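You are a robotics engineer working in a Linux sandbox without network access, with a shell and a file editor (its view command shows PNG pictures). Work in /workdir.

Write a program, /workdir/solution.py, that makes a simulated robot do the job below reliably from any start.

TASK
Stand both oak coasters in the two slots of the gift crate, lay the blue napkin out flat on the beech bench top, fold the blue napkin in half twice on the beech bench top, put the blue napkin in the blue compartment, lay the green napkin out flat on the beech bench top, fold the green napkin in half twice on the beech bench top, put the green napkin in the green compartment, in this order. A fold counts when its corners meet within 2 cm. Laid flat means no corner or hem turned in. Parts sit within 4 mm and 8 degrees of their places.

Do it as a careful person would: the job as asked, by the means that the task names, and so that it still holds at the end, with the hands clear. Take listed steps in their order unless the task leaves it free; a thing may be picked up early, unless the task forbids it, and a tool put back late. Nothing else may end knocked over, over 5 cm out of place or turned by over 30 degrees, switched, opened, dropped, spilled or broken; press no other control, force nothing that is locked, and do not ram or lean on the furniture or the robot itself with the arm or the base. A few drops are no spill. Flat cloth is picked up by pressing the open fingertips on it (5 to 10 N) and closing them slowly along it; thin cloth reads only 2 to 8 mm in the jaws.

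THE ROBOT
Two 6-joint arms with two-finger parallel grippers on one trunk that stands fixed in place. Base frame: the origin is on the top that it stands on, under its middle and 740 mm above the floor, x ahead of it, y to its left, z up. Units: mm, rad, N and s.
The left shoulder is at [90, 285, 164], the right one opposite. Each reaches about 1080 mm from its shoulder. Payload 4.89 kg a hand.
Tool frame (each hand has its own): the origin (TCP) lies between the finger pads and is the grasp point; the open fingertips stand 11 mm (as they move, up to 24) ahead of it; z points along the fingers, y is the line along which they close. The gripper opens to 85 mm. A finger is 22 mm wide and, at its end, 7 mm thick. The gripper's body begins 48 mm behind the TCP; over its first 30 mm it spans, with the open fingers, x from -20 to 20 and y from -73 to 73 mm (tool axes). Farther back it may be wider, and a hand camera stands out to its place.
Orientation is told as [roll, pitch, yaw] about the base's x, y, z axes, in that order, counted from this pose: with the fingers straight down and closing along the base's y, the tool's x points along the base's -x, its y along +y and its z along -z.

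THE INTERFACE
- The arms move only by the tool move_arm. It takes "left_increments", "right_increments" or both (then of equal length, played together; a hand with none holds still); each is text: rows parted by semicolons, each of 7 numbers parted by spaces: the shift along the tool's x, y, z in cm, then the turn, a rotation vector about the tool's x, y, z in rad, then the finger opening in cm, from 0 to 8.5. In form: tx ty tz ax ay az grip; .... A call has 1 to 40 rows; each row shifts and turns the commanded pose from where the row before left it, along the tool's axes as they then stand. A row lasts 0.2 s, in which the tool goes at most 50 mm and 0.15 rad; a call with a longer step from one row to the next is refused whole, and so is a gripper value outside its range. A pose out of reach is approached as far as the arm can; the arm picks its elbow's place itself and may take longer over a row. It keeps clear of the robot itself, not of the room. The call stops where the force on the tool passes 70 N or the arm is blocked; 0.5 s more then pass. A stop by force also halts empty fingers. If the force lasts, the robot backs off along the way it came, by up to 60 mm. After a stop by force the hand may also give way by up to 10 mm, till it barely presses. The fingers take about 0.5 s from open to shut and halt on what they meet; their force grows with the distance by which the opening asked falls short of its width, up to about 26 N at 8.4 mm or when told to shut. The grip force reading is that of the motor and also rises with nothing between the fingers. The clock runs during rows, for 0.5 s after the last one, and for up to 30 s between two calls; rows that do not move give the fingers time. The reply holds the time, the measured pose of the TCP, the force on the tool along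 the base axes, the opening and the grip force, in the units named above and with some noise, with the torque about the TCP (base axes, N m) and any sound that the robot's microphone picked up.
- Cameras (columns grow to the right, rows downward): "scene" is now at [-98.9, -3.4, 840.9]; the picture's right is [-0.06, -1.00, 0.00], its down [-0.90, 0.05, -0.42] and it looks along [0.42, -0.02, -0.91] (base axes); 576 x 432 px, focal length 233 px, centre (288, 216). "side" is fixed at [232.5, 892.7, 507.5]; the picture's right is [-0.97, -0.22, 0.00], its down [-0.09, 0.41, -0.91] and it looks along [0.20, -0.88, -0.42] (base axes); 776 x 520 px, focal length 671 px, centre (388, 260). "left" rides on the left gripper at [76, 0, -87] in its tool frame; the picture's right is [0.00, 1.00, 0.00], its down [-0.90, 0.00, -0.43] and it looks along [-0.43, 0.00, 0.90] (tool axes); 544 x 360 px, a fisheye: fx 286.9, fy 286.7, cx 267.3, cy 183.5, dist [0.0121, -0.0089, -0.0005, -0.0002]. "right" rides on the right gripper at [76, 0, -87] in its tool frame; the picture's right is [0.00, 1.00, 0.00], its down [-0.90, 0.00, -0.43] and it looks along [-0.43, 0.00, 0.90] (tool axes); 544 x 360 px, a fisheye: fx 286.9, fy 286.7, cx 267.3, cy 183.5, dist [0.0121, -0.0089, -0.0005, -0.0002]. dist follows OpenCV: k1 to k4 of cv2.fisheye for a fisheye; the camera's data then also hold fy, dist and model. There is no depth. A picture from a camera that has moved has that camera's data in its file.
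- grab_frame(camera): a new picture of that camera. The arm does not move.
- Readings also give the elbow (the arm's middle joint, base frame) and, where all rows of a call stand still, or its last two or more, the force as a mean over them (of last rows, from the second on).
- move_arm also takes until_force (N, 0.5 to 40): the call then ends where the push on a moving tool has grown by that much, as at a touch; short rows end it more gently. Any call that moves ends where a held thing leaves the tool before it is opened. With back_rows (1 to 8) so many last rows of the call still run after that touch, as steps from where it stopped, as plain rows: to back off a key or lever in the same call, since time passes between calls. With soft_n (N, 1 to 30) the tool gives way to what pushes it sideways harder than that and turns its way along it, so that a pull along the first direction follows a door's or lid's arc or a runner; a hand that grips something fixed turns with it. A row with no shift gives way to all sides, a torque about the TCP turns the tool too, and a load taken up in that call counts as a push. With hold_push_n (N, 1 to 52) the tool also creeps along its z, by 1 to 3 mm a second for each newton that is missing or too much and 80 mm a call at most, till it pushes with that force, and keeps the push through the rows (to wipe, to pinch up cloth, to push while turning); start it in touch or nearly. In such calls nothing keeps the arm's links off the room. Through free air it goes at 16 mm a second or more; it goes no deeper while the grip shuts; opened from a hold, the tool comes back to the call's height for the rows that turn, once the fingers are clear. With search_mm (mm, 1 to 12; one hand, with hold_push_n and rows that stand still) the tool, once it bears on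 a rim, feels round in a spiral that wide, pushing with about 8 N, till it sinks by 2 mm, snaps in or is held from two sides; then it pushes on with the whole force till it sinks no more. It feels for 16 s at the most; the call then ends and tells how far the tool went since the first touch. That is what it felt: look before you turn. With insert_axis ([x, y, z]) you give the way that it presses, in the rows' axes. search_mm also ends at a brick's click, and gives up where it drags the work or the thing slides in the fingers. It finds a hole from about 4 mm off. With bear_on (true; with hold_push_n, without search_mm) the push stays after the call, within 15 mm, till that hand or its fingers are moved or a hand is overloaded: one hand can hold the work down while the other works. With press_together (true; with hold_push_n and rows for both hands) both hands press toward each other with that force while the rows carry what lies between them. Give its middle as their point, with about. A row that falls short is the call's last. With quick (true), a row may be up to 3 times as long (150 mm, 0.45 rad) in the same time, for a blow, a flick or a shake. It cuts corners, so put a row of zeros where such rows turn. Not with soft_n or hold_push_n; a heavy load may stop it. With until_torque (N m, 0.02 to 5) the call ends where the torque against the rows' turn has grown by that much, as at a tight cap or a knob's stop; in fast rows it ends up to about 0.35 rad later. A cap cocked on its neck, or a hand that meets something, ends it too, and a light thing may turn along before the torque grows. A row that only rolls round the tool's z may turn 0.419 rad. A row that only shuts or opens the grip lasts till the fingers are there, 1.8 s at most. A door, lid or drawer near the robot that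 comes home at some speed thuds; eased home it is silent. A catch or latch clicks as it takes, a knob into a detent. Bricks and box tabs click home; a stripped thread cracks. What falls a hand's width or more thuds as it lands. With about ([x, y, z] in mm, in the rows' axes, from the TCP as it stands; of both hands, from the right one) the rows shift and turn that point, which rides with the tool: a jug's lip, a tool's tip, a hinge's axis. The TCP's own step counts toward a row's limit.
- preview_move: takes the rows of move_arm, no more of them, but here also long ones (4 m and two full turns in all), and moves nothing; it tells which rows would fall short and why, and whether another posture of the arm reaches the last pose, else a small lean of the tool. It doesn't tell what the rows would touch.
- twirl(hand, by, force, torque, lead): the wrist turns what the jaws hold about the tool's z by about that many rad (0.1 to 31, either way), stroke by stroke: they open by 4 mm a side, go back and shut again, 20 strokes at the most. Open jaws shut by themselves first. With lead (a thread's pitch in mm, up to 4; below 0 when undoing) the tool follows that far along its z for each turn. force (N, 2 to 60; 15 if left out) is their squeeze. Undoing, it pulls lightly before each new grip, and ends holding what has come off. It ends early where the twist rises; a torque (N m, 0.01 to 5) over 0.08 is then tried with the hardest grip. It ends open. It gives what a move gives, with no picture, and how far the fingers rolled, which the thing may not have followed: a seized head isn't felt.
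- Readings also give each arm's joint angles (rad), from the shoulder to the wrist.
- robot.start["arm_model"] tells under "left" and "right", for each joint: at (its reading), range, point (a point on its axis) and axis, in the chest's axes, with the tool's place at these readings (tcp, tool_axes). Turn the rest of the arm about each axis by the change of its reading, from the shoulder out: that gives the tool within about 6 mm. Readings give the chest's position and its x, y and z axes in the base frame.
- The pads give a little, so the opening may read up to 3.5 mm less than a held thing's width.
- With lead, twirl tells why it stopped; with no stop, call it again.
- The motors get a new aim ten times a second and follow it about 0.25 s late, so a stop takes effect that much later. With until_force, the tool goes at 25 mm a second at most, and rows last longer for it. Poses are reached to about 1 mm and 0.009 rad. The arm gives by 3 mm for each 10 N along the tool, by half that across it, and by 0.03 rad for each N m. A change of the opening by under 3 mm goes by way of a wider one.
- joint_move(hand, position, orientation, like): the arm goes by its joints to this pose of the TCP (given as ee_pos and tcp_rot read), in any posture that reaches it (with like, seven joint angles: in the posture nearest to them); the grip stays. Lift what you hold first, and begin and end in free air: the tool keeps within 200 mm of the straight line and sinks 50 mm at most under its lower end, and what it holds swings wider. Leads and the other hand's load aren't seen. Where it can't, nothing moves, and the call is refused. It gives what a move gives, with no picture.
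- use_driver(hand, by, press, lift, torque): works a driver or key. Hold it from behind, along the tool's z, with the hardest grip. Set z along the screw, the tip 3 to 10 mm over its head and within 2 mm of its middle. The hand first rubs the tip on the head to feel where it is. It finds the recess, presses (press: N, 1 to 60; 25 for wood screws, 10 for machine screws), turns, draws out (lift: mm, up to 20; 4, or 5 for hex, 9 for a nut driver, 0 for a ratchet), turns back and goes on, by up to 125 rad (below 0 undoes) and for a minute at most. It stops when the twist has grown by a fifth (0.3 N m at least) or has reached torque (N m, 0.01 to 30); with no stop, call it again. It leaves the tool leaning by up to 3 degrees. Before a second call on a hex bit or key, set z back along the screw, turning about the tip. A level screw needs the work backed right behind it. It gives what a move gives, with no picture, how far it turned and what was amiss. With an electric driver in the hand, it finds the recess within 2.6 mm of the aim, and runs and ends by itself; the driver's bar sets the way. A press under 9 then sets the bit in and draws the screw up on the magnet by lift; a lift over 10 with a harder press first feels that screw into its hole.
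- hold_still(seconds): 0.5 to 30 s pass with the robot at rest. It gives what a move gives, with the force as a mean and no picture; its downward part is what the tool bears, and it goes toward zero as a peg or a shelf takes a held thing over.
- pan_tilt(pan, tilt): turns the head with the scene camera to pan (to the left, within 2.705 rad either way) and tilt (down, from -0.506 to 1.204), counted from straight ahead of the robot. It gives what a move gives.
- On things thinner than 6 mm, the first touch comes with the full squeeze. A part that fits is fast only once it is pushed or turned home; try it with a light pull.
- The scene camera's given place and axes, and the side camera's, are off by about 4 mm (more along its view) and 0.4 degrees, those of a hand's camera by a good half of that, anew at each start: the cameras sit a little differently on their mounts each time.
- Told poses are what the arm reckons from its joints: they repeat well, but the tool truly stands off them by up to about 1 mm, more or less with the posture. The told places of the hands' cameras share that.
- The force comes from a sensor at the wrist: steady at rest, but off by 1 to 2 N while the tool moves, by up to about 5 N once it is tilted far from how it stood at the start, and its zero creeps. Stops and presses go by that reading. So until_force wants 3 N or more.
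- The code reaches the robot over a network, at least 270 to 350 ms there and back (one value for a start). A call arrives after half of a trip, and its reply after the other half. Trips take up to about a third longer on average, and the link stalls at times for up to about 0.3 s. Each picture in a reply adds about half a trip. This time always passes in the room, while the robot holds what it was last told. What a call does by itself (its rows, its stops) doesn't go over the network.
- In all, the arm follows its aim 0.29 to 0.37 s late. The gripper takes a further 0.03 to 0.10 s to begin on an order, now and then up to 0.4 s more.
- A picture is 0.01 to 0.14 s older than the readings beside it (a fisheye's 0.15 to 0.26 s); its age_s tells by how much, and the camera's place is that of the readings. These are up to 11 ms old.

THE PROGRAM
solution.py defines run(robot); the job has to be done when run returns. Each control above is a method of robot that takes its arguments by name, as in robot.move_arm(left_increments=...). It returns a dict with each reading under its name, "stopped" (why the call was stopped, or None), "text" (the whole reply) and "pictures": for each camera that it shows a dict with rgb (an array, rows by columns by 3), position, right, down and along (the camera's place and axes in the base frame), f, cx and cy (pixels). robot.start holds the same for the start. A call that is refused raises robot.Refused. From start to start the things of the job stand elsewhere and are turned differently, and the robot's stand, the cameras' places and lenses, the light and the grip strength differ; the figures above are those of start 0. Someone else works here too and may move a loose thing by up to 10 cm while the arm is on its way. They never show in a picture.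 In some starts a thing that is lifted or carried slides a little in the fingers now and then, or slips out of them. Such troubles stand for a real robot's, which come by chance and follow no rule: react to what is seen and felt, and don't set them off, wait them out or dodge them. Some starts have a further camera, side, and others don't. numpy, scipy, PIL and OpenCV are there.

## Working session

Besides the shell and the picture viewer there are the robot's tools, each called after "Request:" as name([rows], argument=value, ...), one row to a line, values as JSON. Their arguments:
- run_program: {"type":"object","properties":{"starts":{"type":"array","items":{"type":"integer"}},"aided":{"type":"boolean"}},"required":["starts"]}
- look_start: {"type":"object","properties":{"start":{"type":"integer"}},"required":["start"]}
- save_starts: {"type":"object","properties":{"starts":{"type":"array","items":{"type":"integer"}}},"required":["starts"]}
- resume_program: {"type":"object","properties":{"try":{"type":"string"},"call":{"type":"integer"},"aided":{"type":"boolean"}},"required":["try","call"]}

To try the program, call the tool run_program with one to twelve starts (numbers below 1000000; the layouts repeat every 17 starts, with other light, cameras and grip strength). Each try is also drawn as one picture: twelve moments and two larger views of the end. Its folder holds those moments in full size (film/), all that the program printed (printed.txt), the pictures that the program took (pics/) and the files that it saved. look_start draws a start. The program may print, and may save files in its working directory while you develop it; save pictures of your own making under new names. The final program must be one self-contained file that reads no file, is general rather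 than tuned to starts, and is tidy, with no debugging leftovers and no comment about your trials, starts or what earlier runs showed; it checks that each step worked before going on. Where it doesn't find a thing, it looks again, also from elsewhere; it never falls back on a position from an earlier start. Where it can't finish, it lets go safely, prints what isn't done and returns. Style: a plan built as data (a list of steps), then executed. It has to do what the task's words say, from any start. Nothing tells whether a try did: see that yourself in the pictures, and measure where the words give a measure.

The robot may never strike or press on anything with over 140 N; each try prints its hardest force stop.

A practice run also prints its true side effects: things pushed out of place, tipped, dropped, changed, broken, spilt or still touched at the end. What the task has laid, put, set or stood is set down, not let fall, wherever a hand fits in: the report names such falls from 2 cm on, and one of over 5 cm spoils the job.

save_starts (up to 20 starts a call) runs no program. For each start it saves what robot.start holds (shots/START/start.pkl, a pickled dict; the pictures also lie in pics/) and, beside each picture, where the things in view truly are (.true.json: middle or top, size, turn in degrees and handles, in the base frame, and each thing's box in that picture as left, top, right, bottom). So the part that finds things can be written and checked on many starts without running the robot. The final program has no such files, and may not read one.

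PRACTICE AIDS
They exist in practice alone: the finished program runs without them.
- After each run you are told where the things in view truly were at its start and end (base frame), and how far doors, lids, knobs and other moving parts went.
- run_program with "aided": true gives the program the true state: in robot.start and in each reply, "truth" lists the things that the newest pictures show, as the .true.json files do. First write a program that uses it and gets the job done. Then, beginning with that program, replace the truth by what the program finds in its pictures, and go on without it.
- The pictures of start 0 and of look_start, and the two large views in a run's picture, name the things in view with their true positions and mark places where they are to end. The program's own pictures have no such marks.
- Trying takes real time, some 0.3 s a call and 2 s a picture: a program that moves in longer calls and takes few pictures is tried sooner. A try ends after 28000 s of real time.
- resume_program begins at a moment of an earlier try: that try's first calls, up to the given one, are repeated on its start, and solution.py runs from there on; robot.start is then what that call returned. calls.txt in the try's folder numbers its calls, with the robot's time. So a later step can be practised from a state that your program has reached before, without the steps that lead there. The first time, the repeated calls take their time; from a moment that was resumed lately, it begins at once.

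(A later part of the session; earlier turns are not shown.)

```bash
cd /workdir && cat src/sight.py src/plan.py src/dev.py src/devrun.py exp/common.py exp/e40.py tools/build.py
```

```text
from geo import *  #src
# ---------------------------------------------------------------- seeing cloth

def log_colours(view):
    """Brightness, redness and blueness as logarithms, counted from those of the bench."""
    r, g, b = cv2.split(np.log(cv2.GaussianBlur(view.rgb.astype(np.float32), (0, 0), 0.6) + 4))
    colours = np.dstack([g, r - g, b - g])
    wood = colours[(r - b > 0.35) & (r - b < 1.0) & (r - g > 0.1) & (r - g < 0.36) & (g > np.percentile(g, 40))]
    return colours - np.median(wood if len(wood) > 500 else colours.reshape(-1, 3), axis=0)


def colour_mask(view, colour, zoom=1):
    """Where a picture, enlarged by zoom, shows blue or green."""
    smooth = cv2.GaussianBlur(view.rgb.astype(np.float32), (0, 0), 0.7)
    r, g, b = cv2.split(cv2.resize(smooth, None, fx=zoom, fy=zoom, interpolation=cv2.INTER_LINEAR))
    if colour == "blue":
        mask = (b > 1.1 * r + 4) & (b > 1.03 * g + 2)
    else:
        mask = (g > r + 2) & (g > 1.12 * b + 3)
    return cv2.morphologyEx(mask.astype(np.uint8), cv2.MORPH_OPEN, np.ones((3, 3), np.uint8))


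def contours_of(mask):
    contours, _ = cv2.findContours(mask, cv2.RETR_EXTERNAL, cv2.CHAIN_APPROX_NONE)
    return [contour for contour in contours if len(contour) > 40]


# A convex corner of an outline; doubt is near 0 for a crisp right angle.
Corner = namedtuple("Corner", "index tip inward doubt")


class Outline:
    """The edge of a cloth on the bench, counter-clockwise in steps of 2 mm."""

    def __init__(self, points):
        if cross(points, np.roll(points, -1, 0)).sum() < 0:
            points = points[::-1]
        for _ in range(2):
            points = (np.roll(points, 1, 0) + points + np.roll(points, -1, 0)) / 3
        ring = np.vstack([points, points[:1]])
        way = np.r_[0, np.cumsum(np.linalg.norm(np.diff(ring, axis=0), axis=1))]
        marks = np.arange(0, way[-1], 2.0)
        self.points = np.stack([np.interp(marks, way, ring[:, k]) for k in range(2)], 1)
        self.polygon = self.points.astype(np.float32)
        moments = cv2.moments(self.polygon)
        self.area = moments["m00"]
        self.middle = np.array([moments["m10"], moments["m01"]]) / max(self.area, 1e-9)

    def stretch(self, first, last):
        count = len(self.points)
        return self.points[(first + np.arange((last - first) % count + 1)) % count]

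    def depth(self, point):
        """How far a point lies inside (negative: outside)."""
        return cv2.pointPolygonTest(self.polygon, (float(point[0]), float(point[1])), True)

    def box(self):
        """The corners, counter-clockwise, of the smallest rectangle round it."""
        corners = cv2.boxPoints(cv2.minAreaRect(self.polygon)).astype(float)
        return corners if cross(corners[1] - corners[0], corners[2] - corners[1]) > 0 else corners[::-1]

    def quad(self):
        """The corners, counter-clockwise, where lines through its four sides meet."""
        corners = self.box()
        for _ in range(2):
            lines = []
            for a, b in sides(corners):
                along, off = (self.points - a) @ (b - a) / length(b - a) ** 2, cross(unit(b - a), self.points - a)
                side = (along > 0.14) & (along < 0.86) & (off < 35)
                if side.sum() < 8:
                    return self.box()
                lines.append(fit_line(self.points[side])[:2])
            corners = np.array([meeting(*lines[k - 1], *lines[k]) for k in range(4)])
        return corners

    def dents(self, corners):
        """For each side of a quad, how far the cloth falls short of it at the worst, its corners included."""
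        return np.array([max(-self.depth(point) for point in np.linspace(a, b, 15)) for a, b in sides(corners)])

    def corners(self):
        p = self.points
        back, on = np.roll(p, 9, 0) - p, np.roll(p, -9, 0) - p
        angles = np.arctan2(cross(on, back), (on * back).sum(1)) % (2 * np.pi)
        sharpest = angles <= ndimage.minimum_filter1d(angles, 17, mode="wrap")
        found = []
        for i in np.nonzero(sharpest & (angles < np.radians(145)))[0]:
            a, u, rough_a = fit_line(self.stretch(i - 16, i - 3)[::-1])
            b, v, rough_b = fit_line(self.stretch(i + 3, i + 16))
            if abs(cross(u, v)) > 0.2:
                meet = meeting(a, u, b, v)
                blunt = np.linalg.norm(self.stretch(i - 4, i + 4) - meet, axis=1).min()
                skew = abs(np.degrees(np.arccos(u @ v)) - 88)
                doubt = skew / 12 + (max(blunt - 2, 0) + 2 * (rough_a + rough_b)) / 2.5
                found.append(Corner(i, meet if blunt < 6 else p[i], unit(u + v), doubt))
        return found

    def hems(self):
        """Stretches from corner to corner that may be a whole hem, each with the doubt that it is one."""
        corners, found = self.corners(), []
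        for a in corners:
            for b in corners:
                span = length(b.tip - a.tip)
                if SIDE - 55 < span < SIDE + 13:
                    bow = np.abs(cross(unit(b.tip - a.tip), self.stretch(a.index, b.index) - a.tip)).max()
                    better, worse = sorted([a.doubt, b.doubt])
                    found.append((better + min(worse, 6) / 2 + bow / 8 + max(SIDE - 5 - span, 0) / 15, a.tip, b.tip))
        return found


def patches(view, mask, colour, z):
    """Outlines of the parts of a colour mask, at twice the picture's size, that lie at height z; teal is not blue."""
    blueness, found = log_colours(view)[..., 2], []
    for contour in contours_of(mask):
        filled = cv2.drawContours(np.zeros_like(mask), [contour], 0, 1, -1)[::2, ::2] > 0
        points = view.on_level((contour[:, 0] - 0.5) / 2, z)
        if filled.any() and np.abs(points).max() < 1200 and (colour != "blue" or np.median(blueness[filled]) > 0.41):
            found.append(Outline(points))
    return [outline for outline in found if outline.area > 2500]


def silhouette(view, backdrop, colour):
    """Where a hanging napkin may be: its colour, or, as grazing light bleaches it, a change from the backdrop."""
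    rows, columns = np.indices(view.rgb.shape[:2])
    source = backdrop.project(view.pos + 1500 * view.rays(np.stack([columns, rows], -1))).astype(np.float32)
    before = cv2.remap(backdrop.rgb, source, None, cv2.INTER_LINEAR, borderMode=cv2.BORDER_REPLICATE)
    before, now = (np.log(cv2.GaussianBlur(rgb.astype(np.float32), (0, 0), 0.7) + 12) for rgb in (before, view.rgb))
    coloured = colour_mask(view, colour) > 0
    now -= np.median((now - before)[~coloured & (before.max(-1) < np.log(250))], axis=0)
    near = np.ones((3, 3), np.uint8)
    change = np.maximum(cv2.erode(before, near) - now, now - cv2.dilate(before, near)).max(-1)
    changed = (change > 0.16) & (ndimage.distance_transform_edt(~coloured) < 45)
    mask = cv2.morphologyEx((changed | coloured).astype(np.uint8), cv2.MORPH_CLOSE, np.ones((5, 7), np.uint8))
    return cv2.dilate(mask, np.ones((3, 9), np.uint8))


def carve(shots):
    """The points that all silhouettes allow, counted from the hold and in axes that turn with the holding hand."""
    span = np.arange(-135.0, 136.0, 3.0)
    cells = grid(span, span, -np.arange(90.0, 360.0, 3.0))
    points = cells.reshape(-1, 3)
    left = np.arange(len(points))
    for view, mask, hold, yaw in shots:
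        pixels = np.round(view.project(hold + points[left] @ spin(yaw).T)).astype(int)
        pixels = np.clip(pixels, 0, np.array(mask.shape[::-1]) - 1)
        left = left[mask[pixels[:, 1], pixels[:, 0]] > 0]
    solid = np.zeros(len(points), bool)
    solid[left] = True
    labels, count = ndimage.label(solid.reshape(cells.shape[:3]), np.ones((3, 3, 3)))
    return points[labels.ravel() == 1 + np.bincount(labels.ravel())[1:].argmax()] if count else points[:0]


# ---------------------------------------------------------------- seeing the crate and the coasters

def mirrored(*boxes):
    """Boxes (x, y, length, width, weight) together with their mirror images in both axes."""
    return [(sx * x, sy * y, *rest) for x, y, *rest in boxes for sx in (1, -1) for sy in (1, -1)]


FLOOR_PATTERN = [box for colour, own in (("green", np.array([1, 0])), ("blue", np.array([0, 1]))) for box in (
    (0, COMPARTMENT_Y[colour], 150, 150, own / 150 ** 2), (0, COMPARTMENT_Y[colour], 220, 216, -own / 220 ** 2 / 2))]
BLOCK_PATTERN = mirrored((65.5, SLOT_Y, 37, 11.7, 1 / 1200), (65.5, SLOT_Y, 47, 21.7, -1 / 2830),
                         (87, 110, 6, 160, -1 / 4800), (87, 110, 14, 160, 1 / 11200))
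EDGE_PATTERN = [(-2.5, 0, 86, 10, 1.6 / 860), (-2.5, 0, 98, 22, -0.6 / 860)]  # its far chamfer is out of sight


def draw_pattern(boxes, half, cell):
    """The sum of weighted boxes as an array that is centred on the origin."""
    marks = [np.arange(-n, n + 1) * cell for n in np.ceil(half / cell)]
    pattern = 0.0
    for x, y, long, wide, weight in boxes:
        cover = [np.clip((size / 2 - np.abs(m - mid)) / cell + 0.5, 0, 1)
                 for m, mid, size in zip(marks, (x, y), (long, wide))]
        pattern = pattern + np.outer(*cover)[..., None] * np.atleast_1d(weight) * cell ** 2
    return pattern.astype(np.float32)


def peak(values, index):
    """The place of a maximum between samples."""
    if not 0 < index < len(values) - 1:
        return float(index)
    before, top, after = values[index - 1:index + 2]
    return index + 0.5 * (before - after) / min(before - 2 * top + after, -1e-9)


def match(view, image, boxes, z, guess, reach, turns, cell):
    """The place near a guess at which a pattern of boxes at height z fits an image best."""
    half = np.max([(abs(x) + long / 2, abs(y) + wide / 2) for x, y, long, wide, _ in boxes], axis=0)
    pattern = draw_pattern(boxes, half, cell)
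    steps = np.ceil(np.broadcast_to(reach, 2) / cell)
    points = grid(*[np.arange(-n, n + 1) * cell for n in np.ceil(half / cell) + steps])
    found = []
    for turn in turns:
        frame = Place(guess.middle, guess.yaw + turn)
        scores = cv2.matchTemplate(view.sample(image, frame.at(points), z), pattern, cv2.TM_CCORR)
        i, j = np.unravel_index(scores.argmax(), scores.shape)
        shift = (np.array([peak(scores[:, j], i), peak(scores[i], j)]) - steps) * cell
        found.append(Place(frame.at(shift), frame.yaw, float(scores[i, j])))
    scores = np.array([place.score for place in found])
    best = found[scores.argmax()]
    turn = np.interp(peak(scores, scores.argmax()), range(len(turns)), turns)
    return Place(best.middle, guess.yaw + turn, best.score)


def spot_crate(view, guess, reach, turns):
    """The crate's rough place, by the colours of its two compartments."""
    floors = np.dstack([colour_mask(view, colour) for colour in ("green", "blue")]).astype(np.float32)
    return match(view, floors, FLOOR_PATTERN, (RIM_TOP + FLOOR_TOP) / 2, guess, reach, turns, 5.0)


def measure_crate(view, guess):
    """The crate's exact place, by the pale blocks at the ends of its slots and by its dark rim."""
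    brightness = np.clip(log_colours(view)[..., 0], -0.9, 0.0)
    rough = match(view, brightness, BLOCK_PATTERN, RIM_TOP, guess, (25, 11), degrees_within(9, 1.5), 1.5)
    return match(view, brightness, BLOCK_PATTERN, RIM_TOP, rough, 3, degrees_within(1.2, 0.4), 0.5)


def find_edge(view, likeness, guess, reach, turns):
    """The top edge of an upright coaster, given how much each pixel looks like it."""
    rough = match(view, likeness, EDGE_PATTERN, COASTER_TOP, guess, reach, turns, 2.5)
    return match(view, likeness, EDGE_PATTERN, COASTER_TOP, rough, 6, degrees_within(6, 1.5), 0.8)
from coasters import *  #src
from napkin import *  #src
# ---------------------------------------------------------------- the plan

# act is repeated until done tells so, at most tries times. Should ready no longer hold, the plan goes back by so many steps.
Step = namedtuple("Step", "text act done tries ready back", defaults=[lambda: True, 0])


def make_plan(bench, coasters, moves):
    plan = [Step("find the crate", bench.check_camera, lambda: bench.camera_checked, 3)]
    for name, slot in (("right", -SLOT_Y), ("left", SLOT_Y)):
        plan.append(Step(f"stand a coaster in the {name} slot",
                         partial(coasters.stand, slot), partial(coasters.stands_in, slot), 5))
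    plan.append(Step("look the bench over", bench.note_backgrounds, lambda: len(bench.backdrops) == len(HANDS), 3))
    for colour in ("blue", "green"):
        napkin, name = Napkin(moves, colour), f"the {colour} napkin"
        plan += [Step(f"lay {name} out flat", napkin.open_up, napkin.is_flat, 30),
                 Step(f"fold {name} in half", napkin.fold_once, napkin.is_halved, 8, napkin.is_flat, 1),
                 Step(f"fold {name} in half again", napkin.fold_again, napkin.is_quartered, 10, napkin.is_halved, 2),
                 Step(f"put {name} in its compartment", napkin.stow, napkin.is_stowed, 6, napkin.is_quartered, 3)]
    return plan


def let_go(arms, coasters, moves):
    """Sets down whatever is still held and takes both hands aside."""
    for _ in range(3):
        try:
            coasters.put_back()
            moves.set_down()
            return arms.park()
        except (Trouble, arms.robot.Refused) as trouble:
            print("While letting go:", trouble)
            log("LETGO", trouble)  #dev


def run(robot):
    arms = Arms(robot)
    bench = Bench(arms)
    coasters, moves = Coasters(bench), ClothMoves(bench)
    plan = make_plan(bench, coasters, moves)
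    index, tries_left = 0, [step.tries for step in plan]
    index = dev_start(arms, bench, plan)  #dev
    while index < len(plan):
        step = plan[index]
        if arms.reply["t"] > VAR["limit"]: break  #dev
        try:
            if step.done():
                log("DONE", step.text, "t", arms.reply["t"], "call", CALLS[0])  #dev
                index += 1
            elif tries_left[index] <= 0:
                break
            elif not step.ready():
                log("BACK from", step.text, "call", CALLS[0])  #dev
                index -= step.back
            else:
                log("ACT", step.text, "t", arms.reply["t"], "call", CALLS[0])  #dev
                step.act()
                tries_left[index] -= 1
        except (Trouble, robot.Refused) as trouble:
            print(f"Trouble at '{step.text}': {trouble}")  #final
            log("TROUBLE", step.text, trouble)  #dev
            let_go(arms, coasters, moves)
            tries_left[index] -= 1
            if tries_left[index] < 0:
                break
    let_go(arms, coasters, moves)
    print("Not done: " + "; ".join(step.text for step in plan[index:]) if index < len(plan) else "All done.")
    log("END", index, "t", arms.reply["t"])  #dev
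# ---- development helpers (not part of the final program)
import os, time, json, inspect, traceback
from PIL import Image
np.set_printoptions(precision=1, suppress=True, linewidth=250)
NS, CALLS, COLOUR, VAR = [0], [0], ["blue napkin"], {}
def log(*a):
    with open("log.txt", "a") as f: print(*a, file=f)
def things(reply, name): return [t for t in reply.get("truth") or [] if t["name"] == name]
def truth(arms, name):
    return [(np.array(t["own_corners"]).astype(int).tolist(), t["lies_open"], t["top_z"]) if "own_corners" in t else (t["centre"], t.get("yaw"), t.get("tilt")) for t in things(LAST[0] or arms.reply, name)]
LAST = [None]
def say(arms, tag, name, hands=("left", "right")):
    r = arms.reply
    s = " ".join("%s %s o%.1f f%s" % (h[0].upper(), np.round(r[h + "_ee_pos"]).astype(int).tolist(), r[h + "_opening"], np.round(r[h + "_wrist_force"]).astype(int).tolist()) for h in hands)
    log(tag, "t", r["t"], s, "TRUE", str(truth(arms, name)).replace(" ", ""))
def snap(arms, cam):
    q = arms.robot.grab_frame(camera=cam)
    NS[0] += 1
    os.makedirs("snaps", exist_ok=True)
    base = "snaps/%03d_%s_%s" % (NS[0], inspect.stack()[2].function.replace("_", ""), cam)
    p = q["pictures"][cam]
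    Image.fromarray(p["rgb"]).save(base + ".png")
    d = {k: (v.tolist() if hasattr(v, "tolist") else v) for k, v in p.items() if k != "rgb"}
    d["truth"] = q.get("truth"); d["t"] = arms.reply["t"]; d["call"] = CALLS[0]; d["colour"] = COLOUR[0]
    json.dump(d, open(base + ".json", "w"))
    return View(p)
def start_no(): return int(os.getcwd().split("start")[-1].split("_")[0])
class Counting:
    def __init__(self, robot): self._r = robot
    def __getattr__(self, k):
        f = getattr(self._r, k)
        if k not in ("move_arm", "grab_frame", "pan_tilt", "hold_still"): return f
        def g(**kw):
            CALLS[0] += 1
            LAST[0] = f(**kw)
            return LAST[0]
        return g
def dev_start(arms, bench, plan): return 0
plain_run = run
def run(robot):
    st = start_no()
    VAR.update(limit=1100, press2=9.0, end=35.0, pin=[8.0, 14.0][st % 2],
               tips=[[(0, 30, 0.0), (0.7, 40, np.pi / 2)], [(0, 40, np.pi / 2), (0.7, 30, 0.0)], [(0, 16, np.pi / 2), (0.7, 22, 0.0)]][st % 3])
    log(VAR)
    try: plain_run(Counting(robot))
    except Exception: log("CRASH", traceback.format_exc()[-900:]); print("crash")
def shot(arms, tag, cams=("left", "right")):
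    for cam in cams:
        q = arms.robot.grab_frame(camera=cam); NS[0] += 1
        base = "snaps/%03d_%s_%s" % (NS[0], tag, cam); p = q["pictures"][cam]
        os.makedirs("snaps", exist_ok=True); Image.fromarray(p["rgb"]).save(base + ".png")
        d = {k: (v.tolist() if hasattr(v, "tolist") else v) for k, v in p.items() if k != "rgb"}
        d["truth"] = q.get("truth"); d["t"] = arms.reply["t"]; d["call"] = CALLS[0]; d["colour"] = COLOUR[0]
        json.dump(d, open(base + ".json", "w"))


def run_no(): return int(os.getcwd().split("/")[-1].split("_")[0])
def true_open(arms):
    t = truth(arms, COLOUR[0]); return t[0][1] if t else 0
def setup(robot, resumed=False):
    arms = Arms(robot); bench = Bench(arms); moves = ClothMoves(bench); coasters = Coasters(bench)
    nap = Napkin(moves, "blue")
    if resumed:
        LAST[0] = robot.start
        c = things(robot.start, "plywood gift crate")[0]
        bench.crate = Place(c["centre"][:2], 0.0); nap.handled = True
    def act(text, f, look=True):
        log("ACT", text, "napkin t", arms.reply["t"], "call", CALLS[0])
        try: f()
        except (Trouble, robot.Refused) as e:
            log("TROUBLE", e); let_go(arms, coasters, moves)
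        nap.outline = None
        if look: nap.seen()
    return arms, bench, moves, nap, act
def true_corners(arms):
    return np.array(things(LAST[0], COLOUR[0])[0]["own_corners"], float)
def peek(arms, holder, tag):
    other = OTHER[holder]; s = OUTWARD[other]; p = arms.aim[holder].fingertips()
    arms.route({other: Pose([p[0] + 70, p[1] + 170 * s, 200], turned(-1.9 * s, -0.6), OPEN)})
    shot(arms, tag, [other])
    arms.route({other: parked(other)})
def gap_now(arms):
    t = things(LAST[0], COLOUR[0])
    if not t: return -1
    c = np.array(t[0]["own_corners"], float); return max(length(p - q) for p in c for q in c)
def run(robot):
    st = start_no(); robot = Counting(robot)
    arms = Arms(robot); bench = Bench(arms); moves = ClothMoves(bench); coasters = Coasters(bench)
    def act(nap, text, f, look=True):
        log("ACT", text, "napkin t", arms.reply["t"], "call", CALLS[0]); ok = True
        try: f()
        except (Trouble, robot.Refused) as e:
            log("TROUBLE", e); let_go(arms, coasters, moves); ok = False
        nap.outline = None
        if look: nap.seen()
        return ok
    try:
        bench.check_camera(); bench.note_backgrounds()
        for n, colour in enumerate(("blue", "green")):
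            k = st + n
            VAR.update(shots=True, slack=2, bias=3, end=72.0, press3=4.0, open2=[40.0, 34.0][k // 4 % 2])
            VAR.update([dict(tip=0.7, power=1.0), dict(tip=0.7, power=2.0), dict(tip=0.45, power=2.0), dict(tip=0.7, power=3.0)][k % 4])
            VAR.update([dict(lean=0.0, bite=20, scoop=0.2), dict(lean=-0.35, bite=22, scoop=0.15), dict(lean=0.3, bite=16, scoop=0.3)][k % 3])
            log("VAR", colour, VAR)
            nap = Napkin(moves, colour); nap.seen()
            for i in range(7):
                act(nap, "lay", nap.open_up)
                if nap.is_flat(): log("DONE napkin"); break
            if true_open(arms) > 0.9:
                act(nap, "fold", nap.fold_once)
                if 0.44 < true_open(arms) < 0.56:
                    act(nap, "fold again", nap.fold_again)
                    if 0.2 < true_open(arms) < 0.33:
                        act(nap, "even", nap.even_out)
                    if 0.2 < true_open(arms) < 0.33:
                        act(nap, "put", nap.stow, False); nap.is_stowed()
                        continue
            if n == 0:   # out of the way
                hand, grip = nap.best_tip(nap.take_in_hand()); arms.park(); nap.pinch({hand: grip}, level=2.0, clear=40.0)
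                arms.route({hand: arms.aim[hand].but(z=380)}); q = bench.crate.at([20, -290])
                arms.route({hand: Pose([*q, 380], turned(0), 0), OTHER[hand]: parked(OTHER[hand]).but(by=[-60, 150 * OUTWARD[OTHER[hand]], 0])}, {hand: Pose([*q, 70], turned(0), 0)}); arms.holding.clear(); arms.park()
    except Exception: log("CRASH", traceback.format_exc()[-900:]); print("crash")
import sys,re
# build.py [final] [devrun file]: concatenates src into solution.py
final='final' in sys.argv
extra=[a for a in sys.argv[1:] if a.endswith('.py')]
def source(p): return open('/workdir/exp/common.py').read()+open(extra[0]).read() if p=='devrun' and extra else open('/workdir/src/%s.py'%p).read()
parts=['geo']+([] if final else ['dev'])+['motion','sight','bench','coasters','napkin','plan']
out=[]
for p in parts+([] if final else ['devrun']):
    lines=[]
    for l in source(p).rstrip('\n').split('\n'):
        if l.endswith('#src') or l.endswith('#dev' if final else '#final'): continue
        lines.append(re.sub(r'\s+#final$','',l))
    out.append('\n'.join(lines))
open('/workdir/solution.py','w').write('\n\n\n'.join(out)+'\n')
compile(open('/workdir/solution.py').read(),'solution.py','exec')
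print('built',sum(o.count('\n')+3 for o in out),'lines')
```

```bash
cd /workdir && cat exp/e26.py && ls runs | tr '\n' ' ' && for d in runs/026*; do echo $d; cut -c1-260 $d/log.txt; ls $d/snaps; done
```

```text
def fold2(nap, depth=28, beyond=10, press=5, tilt=0.08, lean=0.5, rows=12):
    arms, moves = nap.arms, nap.moves
    a, b, c, d = facing(nap.take_in_hand().quad(), heading(0))   # a far right, b far left, c near left, d near right
    along = unit(c - d); way = -left_of(along)
    opening = depth + beyond
    mid = depth - opening / 2
    grips = {"left": Grip(c - 20 * along + mid * way, way, bearing(-along), 0.15 * along), "right": Grip(d + 18 * along + mid * way, way, bearing(along), -0.15 * along)}
    def at(hand, z, gap=opening): return fingers_at(grips[hand], way * (opening - gap) / 2, z, gap, -way * tilt)
    c0 = true_corners(arms)
    order = sorted(range(4), key=lambda i: (c0[i, 0] > 220, c0[i, 2]))
    def tell(tag): log(tag, true_corners(arms)[order].round().astype(int).tolist(), [arms.opening(h) for h in HANDS])
    tell("before")
    arms.route(*[{hand: at(hand, z) for hand in grips} for z in (125, 22)])
    arms.move({h: at(h, 6) for h in grips}, step=5)
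    def close(gaps): arms.play({h: pressing_rows([at(h, arms.aim[h].fingertips()[2], g) for g in gaps]) for h in HANDS}, hold_push_n=press)
    gaps = list(np.linspace(opening, 0, rows))
    close([opening] * 6 + gaps[:7]); shot(arms, "f-closing", ["left"])
    close(gaps[7:] + [0, 0])
    tell("pinched"); shot(arms, "g-pinched", ["left"])
    arms.holding = {h: CLOTH_HOLD for h in HANDS}
    starts = {h: g.point + way * opening / 2 for h, g in grips.items()}
    far = unit(b - a); out = -left_of(far)
    ends = {"left": Grip(b - 20 * far - depth * out, out, bearing(-far), 0.15 * far), "right": Grip(a + 18 * far - depth * out, out, bearing(far), -0.15 * far)}
    def at2(part, height, share=1.0, gap=0.0, more=0.0):
        return {h: fingers_at(g, (starts[h] - g.point) * (1 - part) + out * more, height, gap, out * lean * share) for h, g in ends.items()}
    arms.move(at2(0.08, 25, 0), at2(0.4, 80, 0), step=12)
    tell("lifted"); shot(arms, "h-lifted", ["left"])
    arms.move(at2(0.6, 78, 0.3), at2(0.9, 28), at2(1, 12), step=12)
    tell("down"); shot(arms, "i-down", ["left"])
    arms.holding.clear()
    arms.move(at2(1, 14, gap=12, more=1), at2(1, 16, gap=24, more=3), at2(1, 44, gap=28, more=3 + 40 * lean), step=8)
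    arms.route(at2(1, 130, 0, 40, 3 + 55 * lean))
    tell("end")

def run(robot):
    robot = Counting(robot); arms, bench, moves, nap, act = setup(robot, True)
    v = dict()
    log(v)
    try: act("fold again", lambda: fold2(nap, **v))
    except Exception: log("CRASH", traceback.format_exc()[-900:]); print("crash")
002_start0 003_start0 004_start0 004_start1 004_start2 005_start0 005_start1 005_start2 005_start3 005_start4 005_start5 005_start6 005_start7 006_start0 006_start1 006_start2 006_start3 006_start4 006_start5 007_start0 007_start1 007_start10 007_start2 007_start3 007_start4 007_start5 007_start6 007_start7 007_start9 008_start0 009_start0 010_start0 011_start0 011_start1 011_start2 011_start3 011_start4 011_start5 012_start0 013_start0 014_start0 015_start0 016_start19 016_start23 016_start25 016_start27 016_start29 016_start30 016_start32 016_start33 017_start34 017_start35 017_start36 017_start37 017_start39 017_start41 017_start44 017_start45 017_start49 018_start0 018_start1 018_start10 018_start11 018_start2 018_start3 018_start4 018_start5 018_start6 018_start7 018_start8 018_start9 019_start8 020_start10 021_start10 022_start10 023_start8 024_start10 025_start8 026_start10 027_start10 028_start10 029_start10 030_start10 031_start8 032_start8 033_start10 034_start8 035_start10 036_start8 037_start10 038_start10 039_start10 040_start56 040_start57 040_start58 040_start59 040_start60 040_start61 040_start62 040_start63 040_start64 040_start65 040_start66 040_start67 runs/026_start10
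{}
ACT fold again napkin t 241.5 call 0
seen area 0.49 quad [[99, -58], [347, -61], [354, 62], [98, 64]] sides [248. 123. 256. 122.] dents [1. 5. 5. 4.] t 243.3  TRUE [([[358,56,3],[99,60,2],[105,60,1],[361,56,2]],0.51,9.0)]
before [[105, 60, 1], [99, 60, 2], [361, 56, 2], [358, 56, 3]] [85.2, 85.2]
pinched [[121, 59, 0], [126, 59, 6], [358, 59, 2], [353, 61, 2]] [1.6, 4.8]
lifted [[127, 1, 1], [206, 60, 84], [359, 59, 2], [354, 61, 2]] [1.6, 1.6]
down [[208, -22, 12], [328, 59, 15], [360, 59, 1], [357, 59, 2]] [1.6, 1.6]
end [[202, -24, 2], [325, 61, 15], [360, 59, 1], [357, 59, 3]] [40.0, 40.4]
seen area 0.27 quad [[203, -53], [345, -61], [353, 60], [213, 75]] sides [142. 121. 140. 128.] dents [18.  2. 12. 18.] t 275.3  TRUE [([[357,59,3],[325,61,15],[202,-24,2],[360,59,1]],0.29,33.0)]
001_lookat_left.json
001_lookat_left.png
002_f-closing_left.json
002_f-closing_left.png
003_g-pinched_left.json
003_g-pinched_left.png
004_h-lifted_left.json
004_h-lifted_left.png
005_i-down_left.json
005_i-down_left.png
006_lookat_left.json
006_lookat_left.png
```

```bash
cd /workdir && cat tools/crop.py tools/dry3.py tools/cases.py src/kin.py; cat src/coasters.py | head -120
```

```text
import sys,glob,os
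from PIL import Image, ImageDraw
# crop.py cols scale x0,y0,x1,y1 run_start:pattern ...
cols,sc=int(sys.argv[1]),float(sys.argv[2]); box=[int(a) for a in sys.argv[3].split(',')]
ims=[]
for a in sys.argv[4:]:
    r,p=a.split(':'); n,s=r.split('_')
    for f in sorted(glob.glob('/workdir/runs/%s_start%s/snaps/*%s*.png'%(n,s,p))):
        i=Image.open(f).convert('RGB').crop(box); i=i.resize((int(i.width*sc),int(i.height*sc)),Image.LANCZOS)
        ImageDraw.Draw(i).text((3,3),f.split('/')[3].split('start')[1]+' '+os.path.basename(f)[:-4],fill=(255,0,255)); ims.append(i)
w,h=ims[0].size
W=Image.new('RGB',(w*cols,h*((len(ims)+cols-1)//cols)))
for k,i in enumerate(ims): W.paste(i,((k%cols)*w,(k//cols)*h))
W.save('/workdir/view/a.png')
import sys,os,re
# dry3.py [crate y]: runs each napkin action on a fake robot with made-up outlines; tells rows that are out of reach
src=open('/workdir/tools/dry2.py').read()
cy=float(sys.argv[1]) if len(sys.argv)>1 else 25.0
sys.argv=['x','8','018_start8']
exec(src[:src.index("F=Fake()")])
F=Fake(); S.shot=lambda *a,**k:None
S.VAR.update(shots=True, slack=2, bias=3, end=72.0, press3=4.0, open2=40., tip=0.7, power=1.0, lean=-0.35, bite=20, scoop=0.3)
exec(os.environ.get('V',''))
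arms=S.Arms(F); bench=S.Bench(arms); moves=S.ClothMoves(bench); bench.crate=S.Place([475,cy],0)
def rect(mid,size,yaw=0):
    c=S.Place(mid,yaw).at(np.array([[1,1],[-1,1],[-1,-1],[1,-1]])*np.array(size)/2)
    return S.Outline(np.vstack([np.linspace(a,b,100)[:-1] for a,b in S.sides(c)]))
look=lambda: arms.route({"left":S.Pose([272,0,300],S.turned(0,0.15),85),"right":S.parked("right")})
exec(open(os.environ.get('CASES','/workdir/tools/cases.py')).read())
for colour in ("blue","green"):
    nap=S.Napkin(moves,colour)
    def do(name,o,f):
        look(); t=F.r['t']; nap.outline=o; print('--',colour,name); f(); print('   %.0f s'%(F.r['t']-t))
    if colour=="blue":
        for y in (30,-30):
            nap.hem_lays=0; nap.held_side=np.array([0,-np.sign(y)]); do('hem',rect([228,y],[245,235]),nap.open_up)
            do('smooth',rect([228,y],[245,235]),nap.open_up)
            do('f1',rect([228,y],[248,248],0.1),nap.fold_once)
        do('f2',rect([228,8],[250,123],0.1),nap.fold_again)
        do('even',rect([250,8],[125,125],0.9),nap.even_out)
    do('stow',rect([250,8],[125,125],0.7),nap.stow)
import numpy as np, pickle
from scipy.spatial.transform import Rotation
from motion import *
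M=pickle.load(open('/workdir/shots/0/start.pkl','rb'))['arm_model']
J=[0,1,3,4,5,6]
def fk(hand,q):
    m=M[hand]; R=np.eye(3); t=np.zeros(3); pts=[]; axs=[]
    for k,j in enumerate(J):
        p=np.array(m['point'][j])+[0,0,164]; a=np.array(m['axis'][j]); a=a/np.linalg.norm(a)
        pts.append(R@p+t); axs.append(R@a)
        r=Rotation.from_rotvec(a*(q[k]-m['at'][j])).as_matrix()
        t=t+R@(p-r@p); R=R@r
    return R@(np.array(m['tcp'])+[0,0,164])+t, R@np.array(m['tool_axes']).T, np.array(pts), np.array(axs)
def q0(hand): return np.array([M[hand]['at'][j] for j in J])
def ik(hand,pos,R,q):
    q=q.copy()
    for i in range(50):
        p,Rr,pts,axs=fk(hand,q)
        e=np.r_[(pos-p)/300,Rotation.from_matrix(R@Rr.T).as_rotvec()]
        if np.linalg.norm(e)<1e-4: break
        Jm=np.vstack([np.cross(axs,p-pts).T/300,axs.T])
        dq=Jm.T@np.linalg.solve(Jm@Jm.T+1e-5*np.eye(6),e)
        q+=dq*min(1,0.3/abs(dq).max())
    return q,np.linalg.norm(e)
def follow(hand,poses,q=None,verbose=True):
    q=q0(hand) if q is None else q
    p,R,_,_=fk(hand,q); cur=Pose(p,R,0)
    rng=np.array([M[hand]['range'][j] for j in J])
    for P in poses:
        worst=0;marg=9;jump=0
        for i in range(20):
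            w=cur.toward(P,(i+1)/20); qn,e=ik(hand,w.pos,w.axes,q); worst=max(worst,e); jump=max(jump,abs(qn-q).max()); q=qn
            marg=min(marg,(q-rng[:,0]).min(),(rng[:,1]-q).min())
        cur=P
        if verbose:
            pts=fk(hand,q)[2]
            print(hand,P.pos.round(),'q',np.round(q,2).tolist(),'err %.3f marg %.2f jump %.2f'%(worst,marg,jump),'elbow',pts[2].round(),'w1',pts[3].round(),'w2',pts[4].round())
    return q
from bench import *  #src
# ---------------------------------------------------------------- the coasters

GRASP_Z, CARRY_Z = COASTER_TOP - 2, 200.0
SEATED_BELOW = 107.0  # height of the TCP; a coaster that rests on the crate's rim holds it near 124
SHIFTS = sorted(grid([0, 3, -3, 6, -6], [0, 1.3, -1.3, 2.6, -2.6]).reshape(-1, 2),
                key=lambda shift: length(shift / [3.2, 1.3]))[:15]


class Coasters:
    """Takes the coasters from their holder and stands them in the slots, with the left hand."""

    def __init__(self, bench):
        self.bench, self.arms = bench, bench.arms
        self.edge_colour = None
        self.taken_from = None  # where the coaster in the hand stood

    def stands_in(self, slot):
        """Whether a coaster hides the pale block at the far end of a slot."""
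        self.bench.look_at_crate()
        say(self.arms, "slots", "oak coaster", [])  #dev
        return self.bench.crate_colour(np.arange(52.0, 66.0), slot + np.arange(-3.0, 4.0))[0] < -0.45

    def look_for(self, guess, reach, turns):
        view = self.bench.look("left")
        offs = (log_colours(view) - self.edge_colour) / [0.35, 0.075, 0.2]
        likeness = np.exp(-0.5 * (offs ** 2).sum(-1)).astype(np.float32)
        view.blank(likeness, self.bench.crate, CRATE + 6, [0, RIM_TOP])
        view.blank(likeness, self.bench.crate, (52, 24), [RIM_TOP, COASTER_TOP + 4])
        edge = find_edge(view, likeness, guess, reach, turns)
        log("edge", edge.middle, "%.1f deg, score %.2f" % (np.degrees(edge.yaw), edge.score), "true", truth(self.arms, "oak coaster"))  #dev
        return edge if edge.score > 0.3 else None

    def look_closely(self, edge):
        """Follows a coaster until a look from just above finds it where it is expected."""
        for _ in range(4):
            yaw = nearest_angle(edge.yaw, 0, np.pi)
            place = np.minimum(edge.middle + 22 * heading(yaw), [665, np.inf])
            self.arms.route({"left": Pose([*place, 165], turned(yaw), 60)})
            guess = Place(edge.middle, yaw)
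            edge = self.look_for(guess, 16, degrees_within(15, 5)) or self.look_for(guess, 120, degrees_within(45, 5))
            if edge is None or length(edge.middle - guess.middle) < 12:
                return edge
        return None

    def find(self):
        """A coaster that stands outside the crate."""
        y = self.bench.crate.middle[1]
        for spot in ((500, y + 450), (480, y + 300), (380, y + 400), (500, y + 550), (330, y + 100)):
            self.arms.route({"left": Pose([spot[0] + 20, spot[1] - 20, 300], turned(0, 0.3), OPEN)})
            edge = self.look_for(Place(spot, 0), 200, degrees_within(90, 6))
            edge = edge and self.look_closely(edge)
            if edge:
                return edge
        raise Trouble("no upright coaster is to be seen outside the crate")

    def take(self):
        arms, edge = self.arms, self.find()
        grasp = Pose([*edge.middle, GRASP_Z], turned(edge.yaw), 36)
        arms.route({"left": grasp.but(z=135)})
        if arms.move({"left": grasp}, step=5, until_force=6):
            raise Trouble("a finger met something beside the coaster")
        arms.move({"left": grasp.but(grip=0)})
        say(arms, "grasp", "oak coaster", ["left"])  #dev
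        if not 6 < arms.opening("left") < 14:
            raise Trouble("the fingers did not shut on a coaster")
        arms.holding["left"], self.taken_from = 5.0, edge
        self.bench.obstacles.append((edge, (58, 30)))
        arms.move({"left": grasp.but(z=125, grip=0)}, step=8)
        arms.route({"left": grasp.but(z=CARRY_Z, grip=0)}, step=30)

    def lower_into(self, slot):
        """Feels for a slot with the held coaster and lets go once it is seated."""
        arms = self.arms
        for shift in SHIFTS:
            over = Pose([*slot.at(shift), arms.aim["left"].pos[2]], turned(slot.yaw), 0)
            arms.move({"left": over}, step=20)
            arms.move({"left": over.but(z=88)}, step=4, until_force=6)
            say(arms, "lowered %s" % shift, "oak coaster", ["left"])  #dev
            reached = arms.aim["left"]
            if reached.pos[2] < SEATED_BELOW:
                self.let_go()
                return True
            arms.move({"left": reached.but(z=max(reached.pos[2], 124) + 5)}, step=10)
        arms.route({"left": arms.aim["left"].but(z=CARRY_Z)})
        return False

    def let_go(self):
        self.arms.holding.clear()
        self.taken_from, loose = None, self.arms.aim["left"].but(grip=17)
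        self.arms.move({"left": loose})
        self.arms.move({"left": loose.but(z=145)}, step=12)
        self.arms.route({"left": loose.but(z=CARRY_Z, grip=OPEN)})

    def put_back(self):
        """Returns a coaster that is still in the hand to its holder."""
        if self.taken_from and self.arms.holding:
            self.arms.route({"left": self.arms.aim["left"].but(z=CARRY_Z)},
                            {"left": Pose([*self.taken_from.middle, CARRY_Z], turned(self.taken_from.yaw), 0)})
            if not self.lower_into(self.taken_from):
                self.arms.move({"left": self.arms.aim["left"].but(z=88)}, step=4, until_force=6)
                self.let_go()
        self.taken_from = None

    def stand(self, slot):
        middle_wall = self.bench.crate_colour(np.arange(-80.0, 80.0), np.arange(-2.0, 3.0))
        if self.edge_colour is None:
            self.edge_colour = middle_wall + [0.14, -0.07, 0.12]
        self.take()
        for _ in range(2):
            crate = self.bench.look_at_crate()
            if self.lower_into(Place(crate.at([0, slot]), crate.yaw)):
                return
        raise Trouble("the coaster does not go into its slot")
```

```bash
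cd /workdir && python3 tools/crop.py 3 1.0 0,0,544,360 026_10:_left && sed -n 1,60p tools/dry2.py
```

```text
import sys,os,glob,json,pickle,inspect,shutil
import numpy as np
from PIL import Image
# dry2.py start run tag=num,num,... : runs solution.run on a fake robot that replays the pictures of a run by caller
st,run=sys.argv[1],sys.argv[2]
order={a.split('=')[0]:a.split('=')[1].split(',') for a in sys.argv[3:]}
d='/tmp/%s_start%s'%(os.environ.get('N','19'),st); shutil.rmtree(d,ignore_errors=True); os.makedirs(d); os.chdir(d)
sys.path.insert(0,'/workdir'); sys.path.insert(0,'/workdir/src_old')
import solution as S, kin
from scipy.spatial.transform import Rotation as R
def load(f):
    d=json.load(open(f[:-4]+'.json')); d['rgb']=np.array(Image.open(f).convert('RGB')); return d
def find(n):
    r,n=n.split(':') if ':' in n else (run,n)
    return glob.glob('/workdir/runs/%s/snaps/%03d_*.png'%(r,int(n)))[0]
class Fake:
    class Refused(Exception): pass
    def __init__(s):
        s.start=pickle.load(open('/workdir/shots/6/start.pkl','rb')); s.r=dict(s.start); s.held=2.0; s.n={}; s.last=None; s.said=set()
        s.p={h:np.array(s.start[h+'_ee_pos'],float) for h in S.HANDS}; s.R={h:S.turned(0) for h in S.HANDS}
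        s.q={h:np.array(s.start[h+'_joint angles'])[kin.J] for h in S.HANDS}
    def move_arm(s,**kw):
        who=[f.function for f in inspect.stack()[1:7] if f.function not in('play','follow','move','route','g')][:1]
        for h in S.HANDS:
            if h+'_increments' not in kw: continue
            rows=np.array([r.split() for r in kw[h+'_increments'].split(';')],float); assert len(rows)<=40
            rng=np.array([kin.M[h]['range'][j] for j in kin.J]); bad=None; k=3 if kw.get('quick') else 1
            for r in rows:
                if np.linalg.norm(r[:3])>5*k or np.linalg.norm(r[3:6])>0.15*k: print('TOO LONG',who,r)
                s.p[h]=s.p[h]+s.R[h]@r[:3]*10; s.R[h]=s.R[h]@R.from_rotvec(r[3:6]).as_matrix()
                s.q[h],e=kin.ik(h,s.p[h],s.R[h],s.q[h]); m=np.minimum(s.q[h]-rng[:,0],rng[:,1]-s.q[h])
                if e>0.01 or m.min()<0: bad=(s.p[h].round().tolist(),round(e,3),int(m.argmin()),round(m.min(),2))
            if bad: print('REACH',who,h,bad)
            s.r[h+'_ee_pos']=s.p[h].tolist(); s.r[h+'_tcp_rot']=R.from_matrix(s.R[h]@S.FINGERS_DOWN).as_euler('xyz').tolist()
            s.r[h+'_opening']=max(rows[-1,6]*10,s.held)
        s.r['t']+=len(rows)*0.2+0.9; s.r['stopped']=None; s.r['text']=''
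        return dict(s.r)
    def hold_still(s,seconds): s.r['t']+=seconds; return dict(s.r)
    def grab_frame(s,camera):
        names=[f.function.replace('_','') for f in inspect.stack()[1:6]]
        tag=[n for n in names if n not in('g','snap','look')][0]
        fs=[find(n) for n in order[tag]] if tag in order else sorted(glob.glob('/workdir/runs/%s/snaps/*_%s_*.png'%(run,tag)))
        if fs:
            k=s.n.get(tag,0); s.n[tag]=k+1; s.last=load(fs[min(k,len(fs)-1)]); s.r['truth']=s.last.get('truth')
        return dict(s.r,pictures={camera:s.last})
F=Fake()
if 'first' in order: F.start=dict(F.start,truth=load(find(order['first'][0]))['truth'])
S.run(F)
os.system("grep -E -A12 '^CRASH' log.txt; grep -E '^(ACT|TROUBLE|END|DONE|BACK)' log.txt | cut -c1-150")
```

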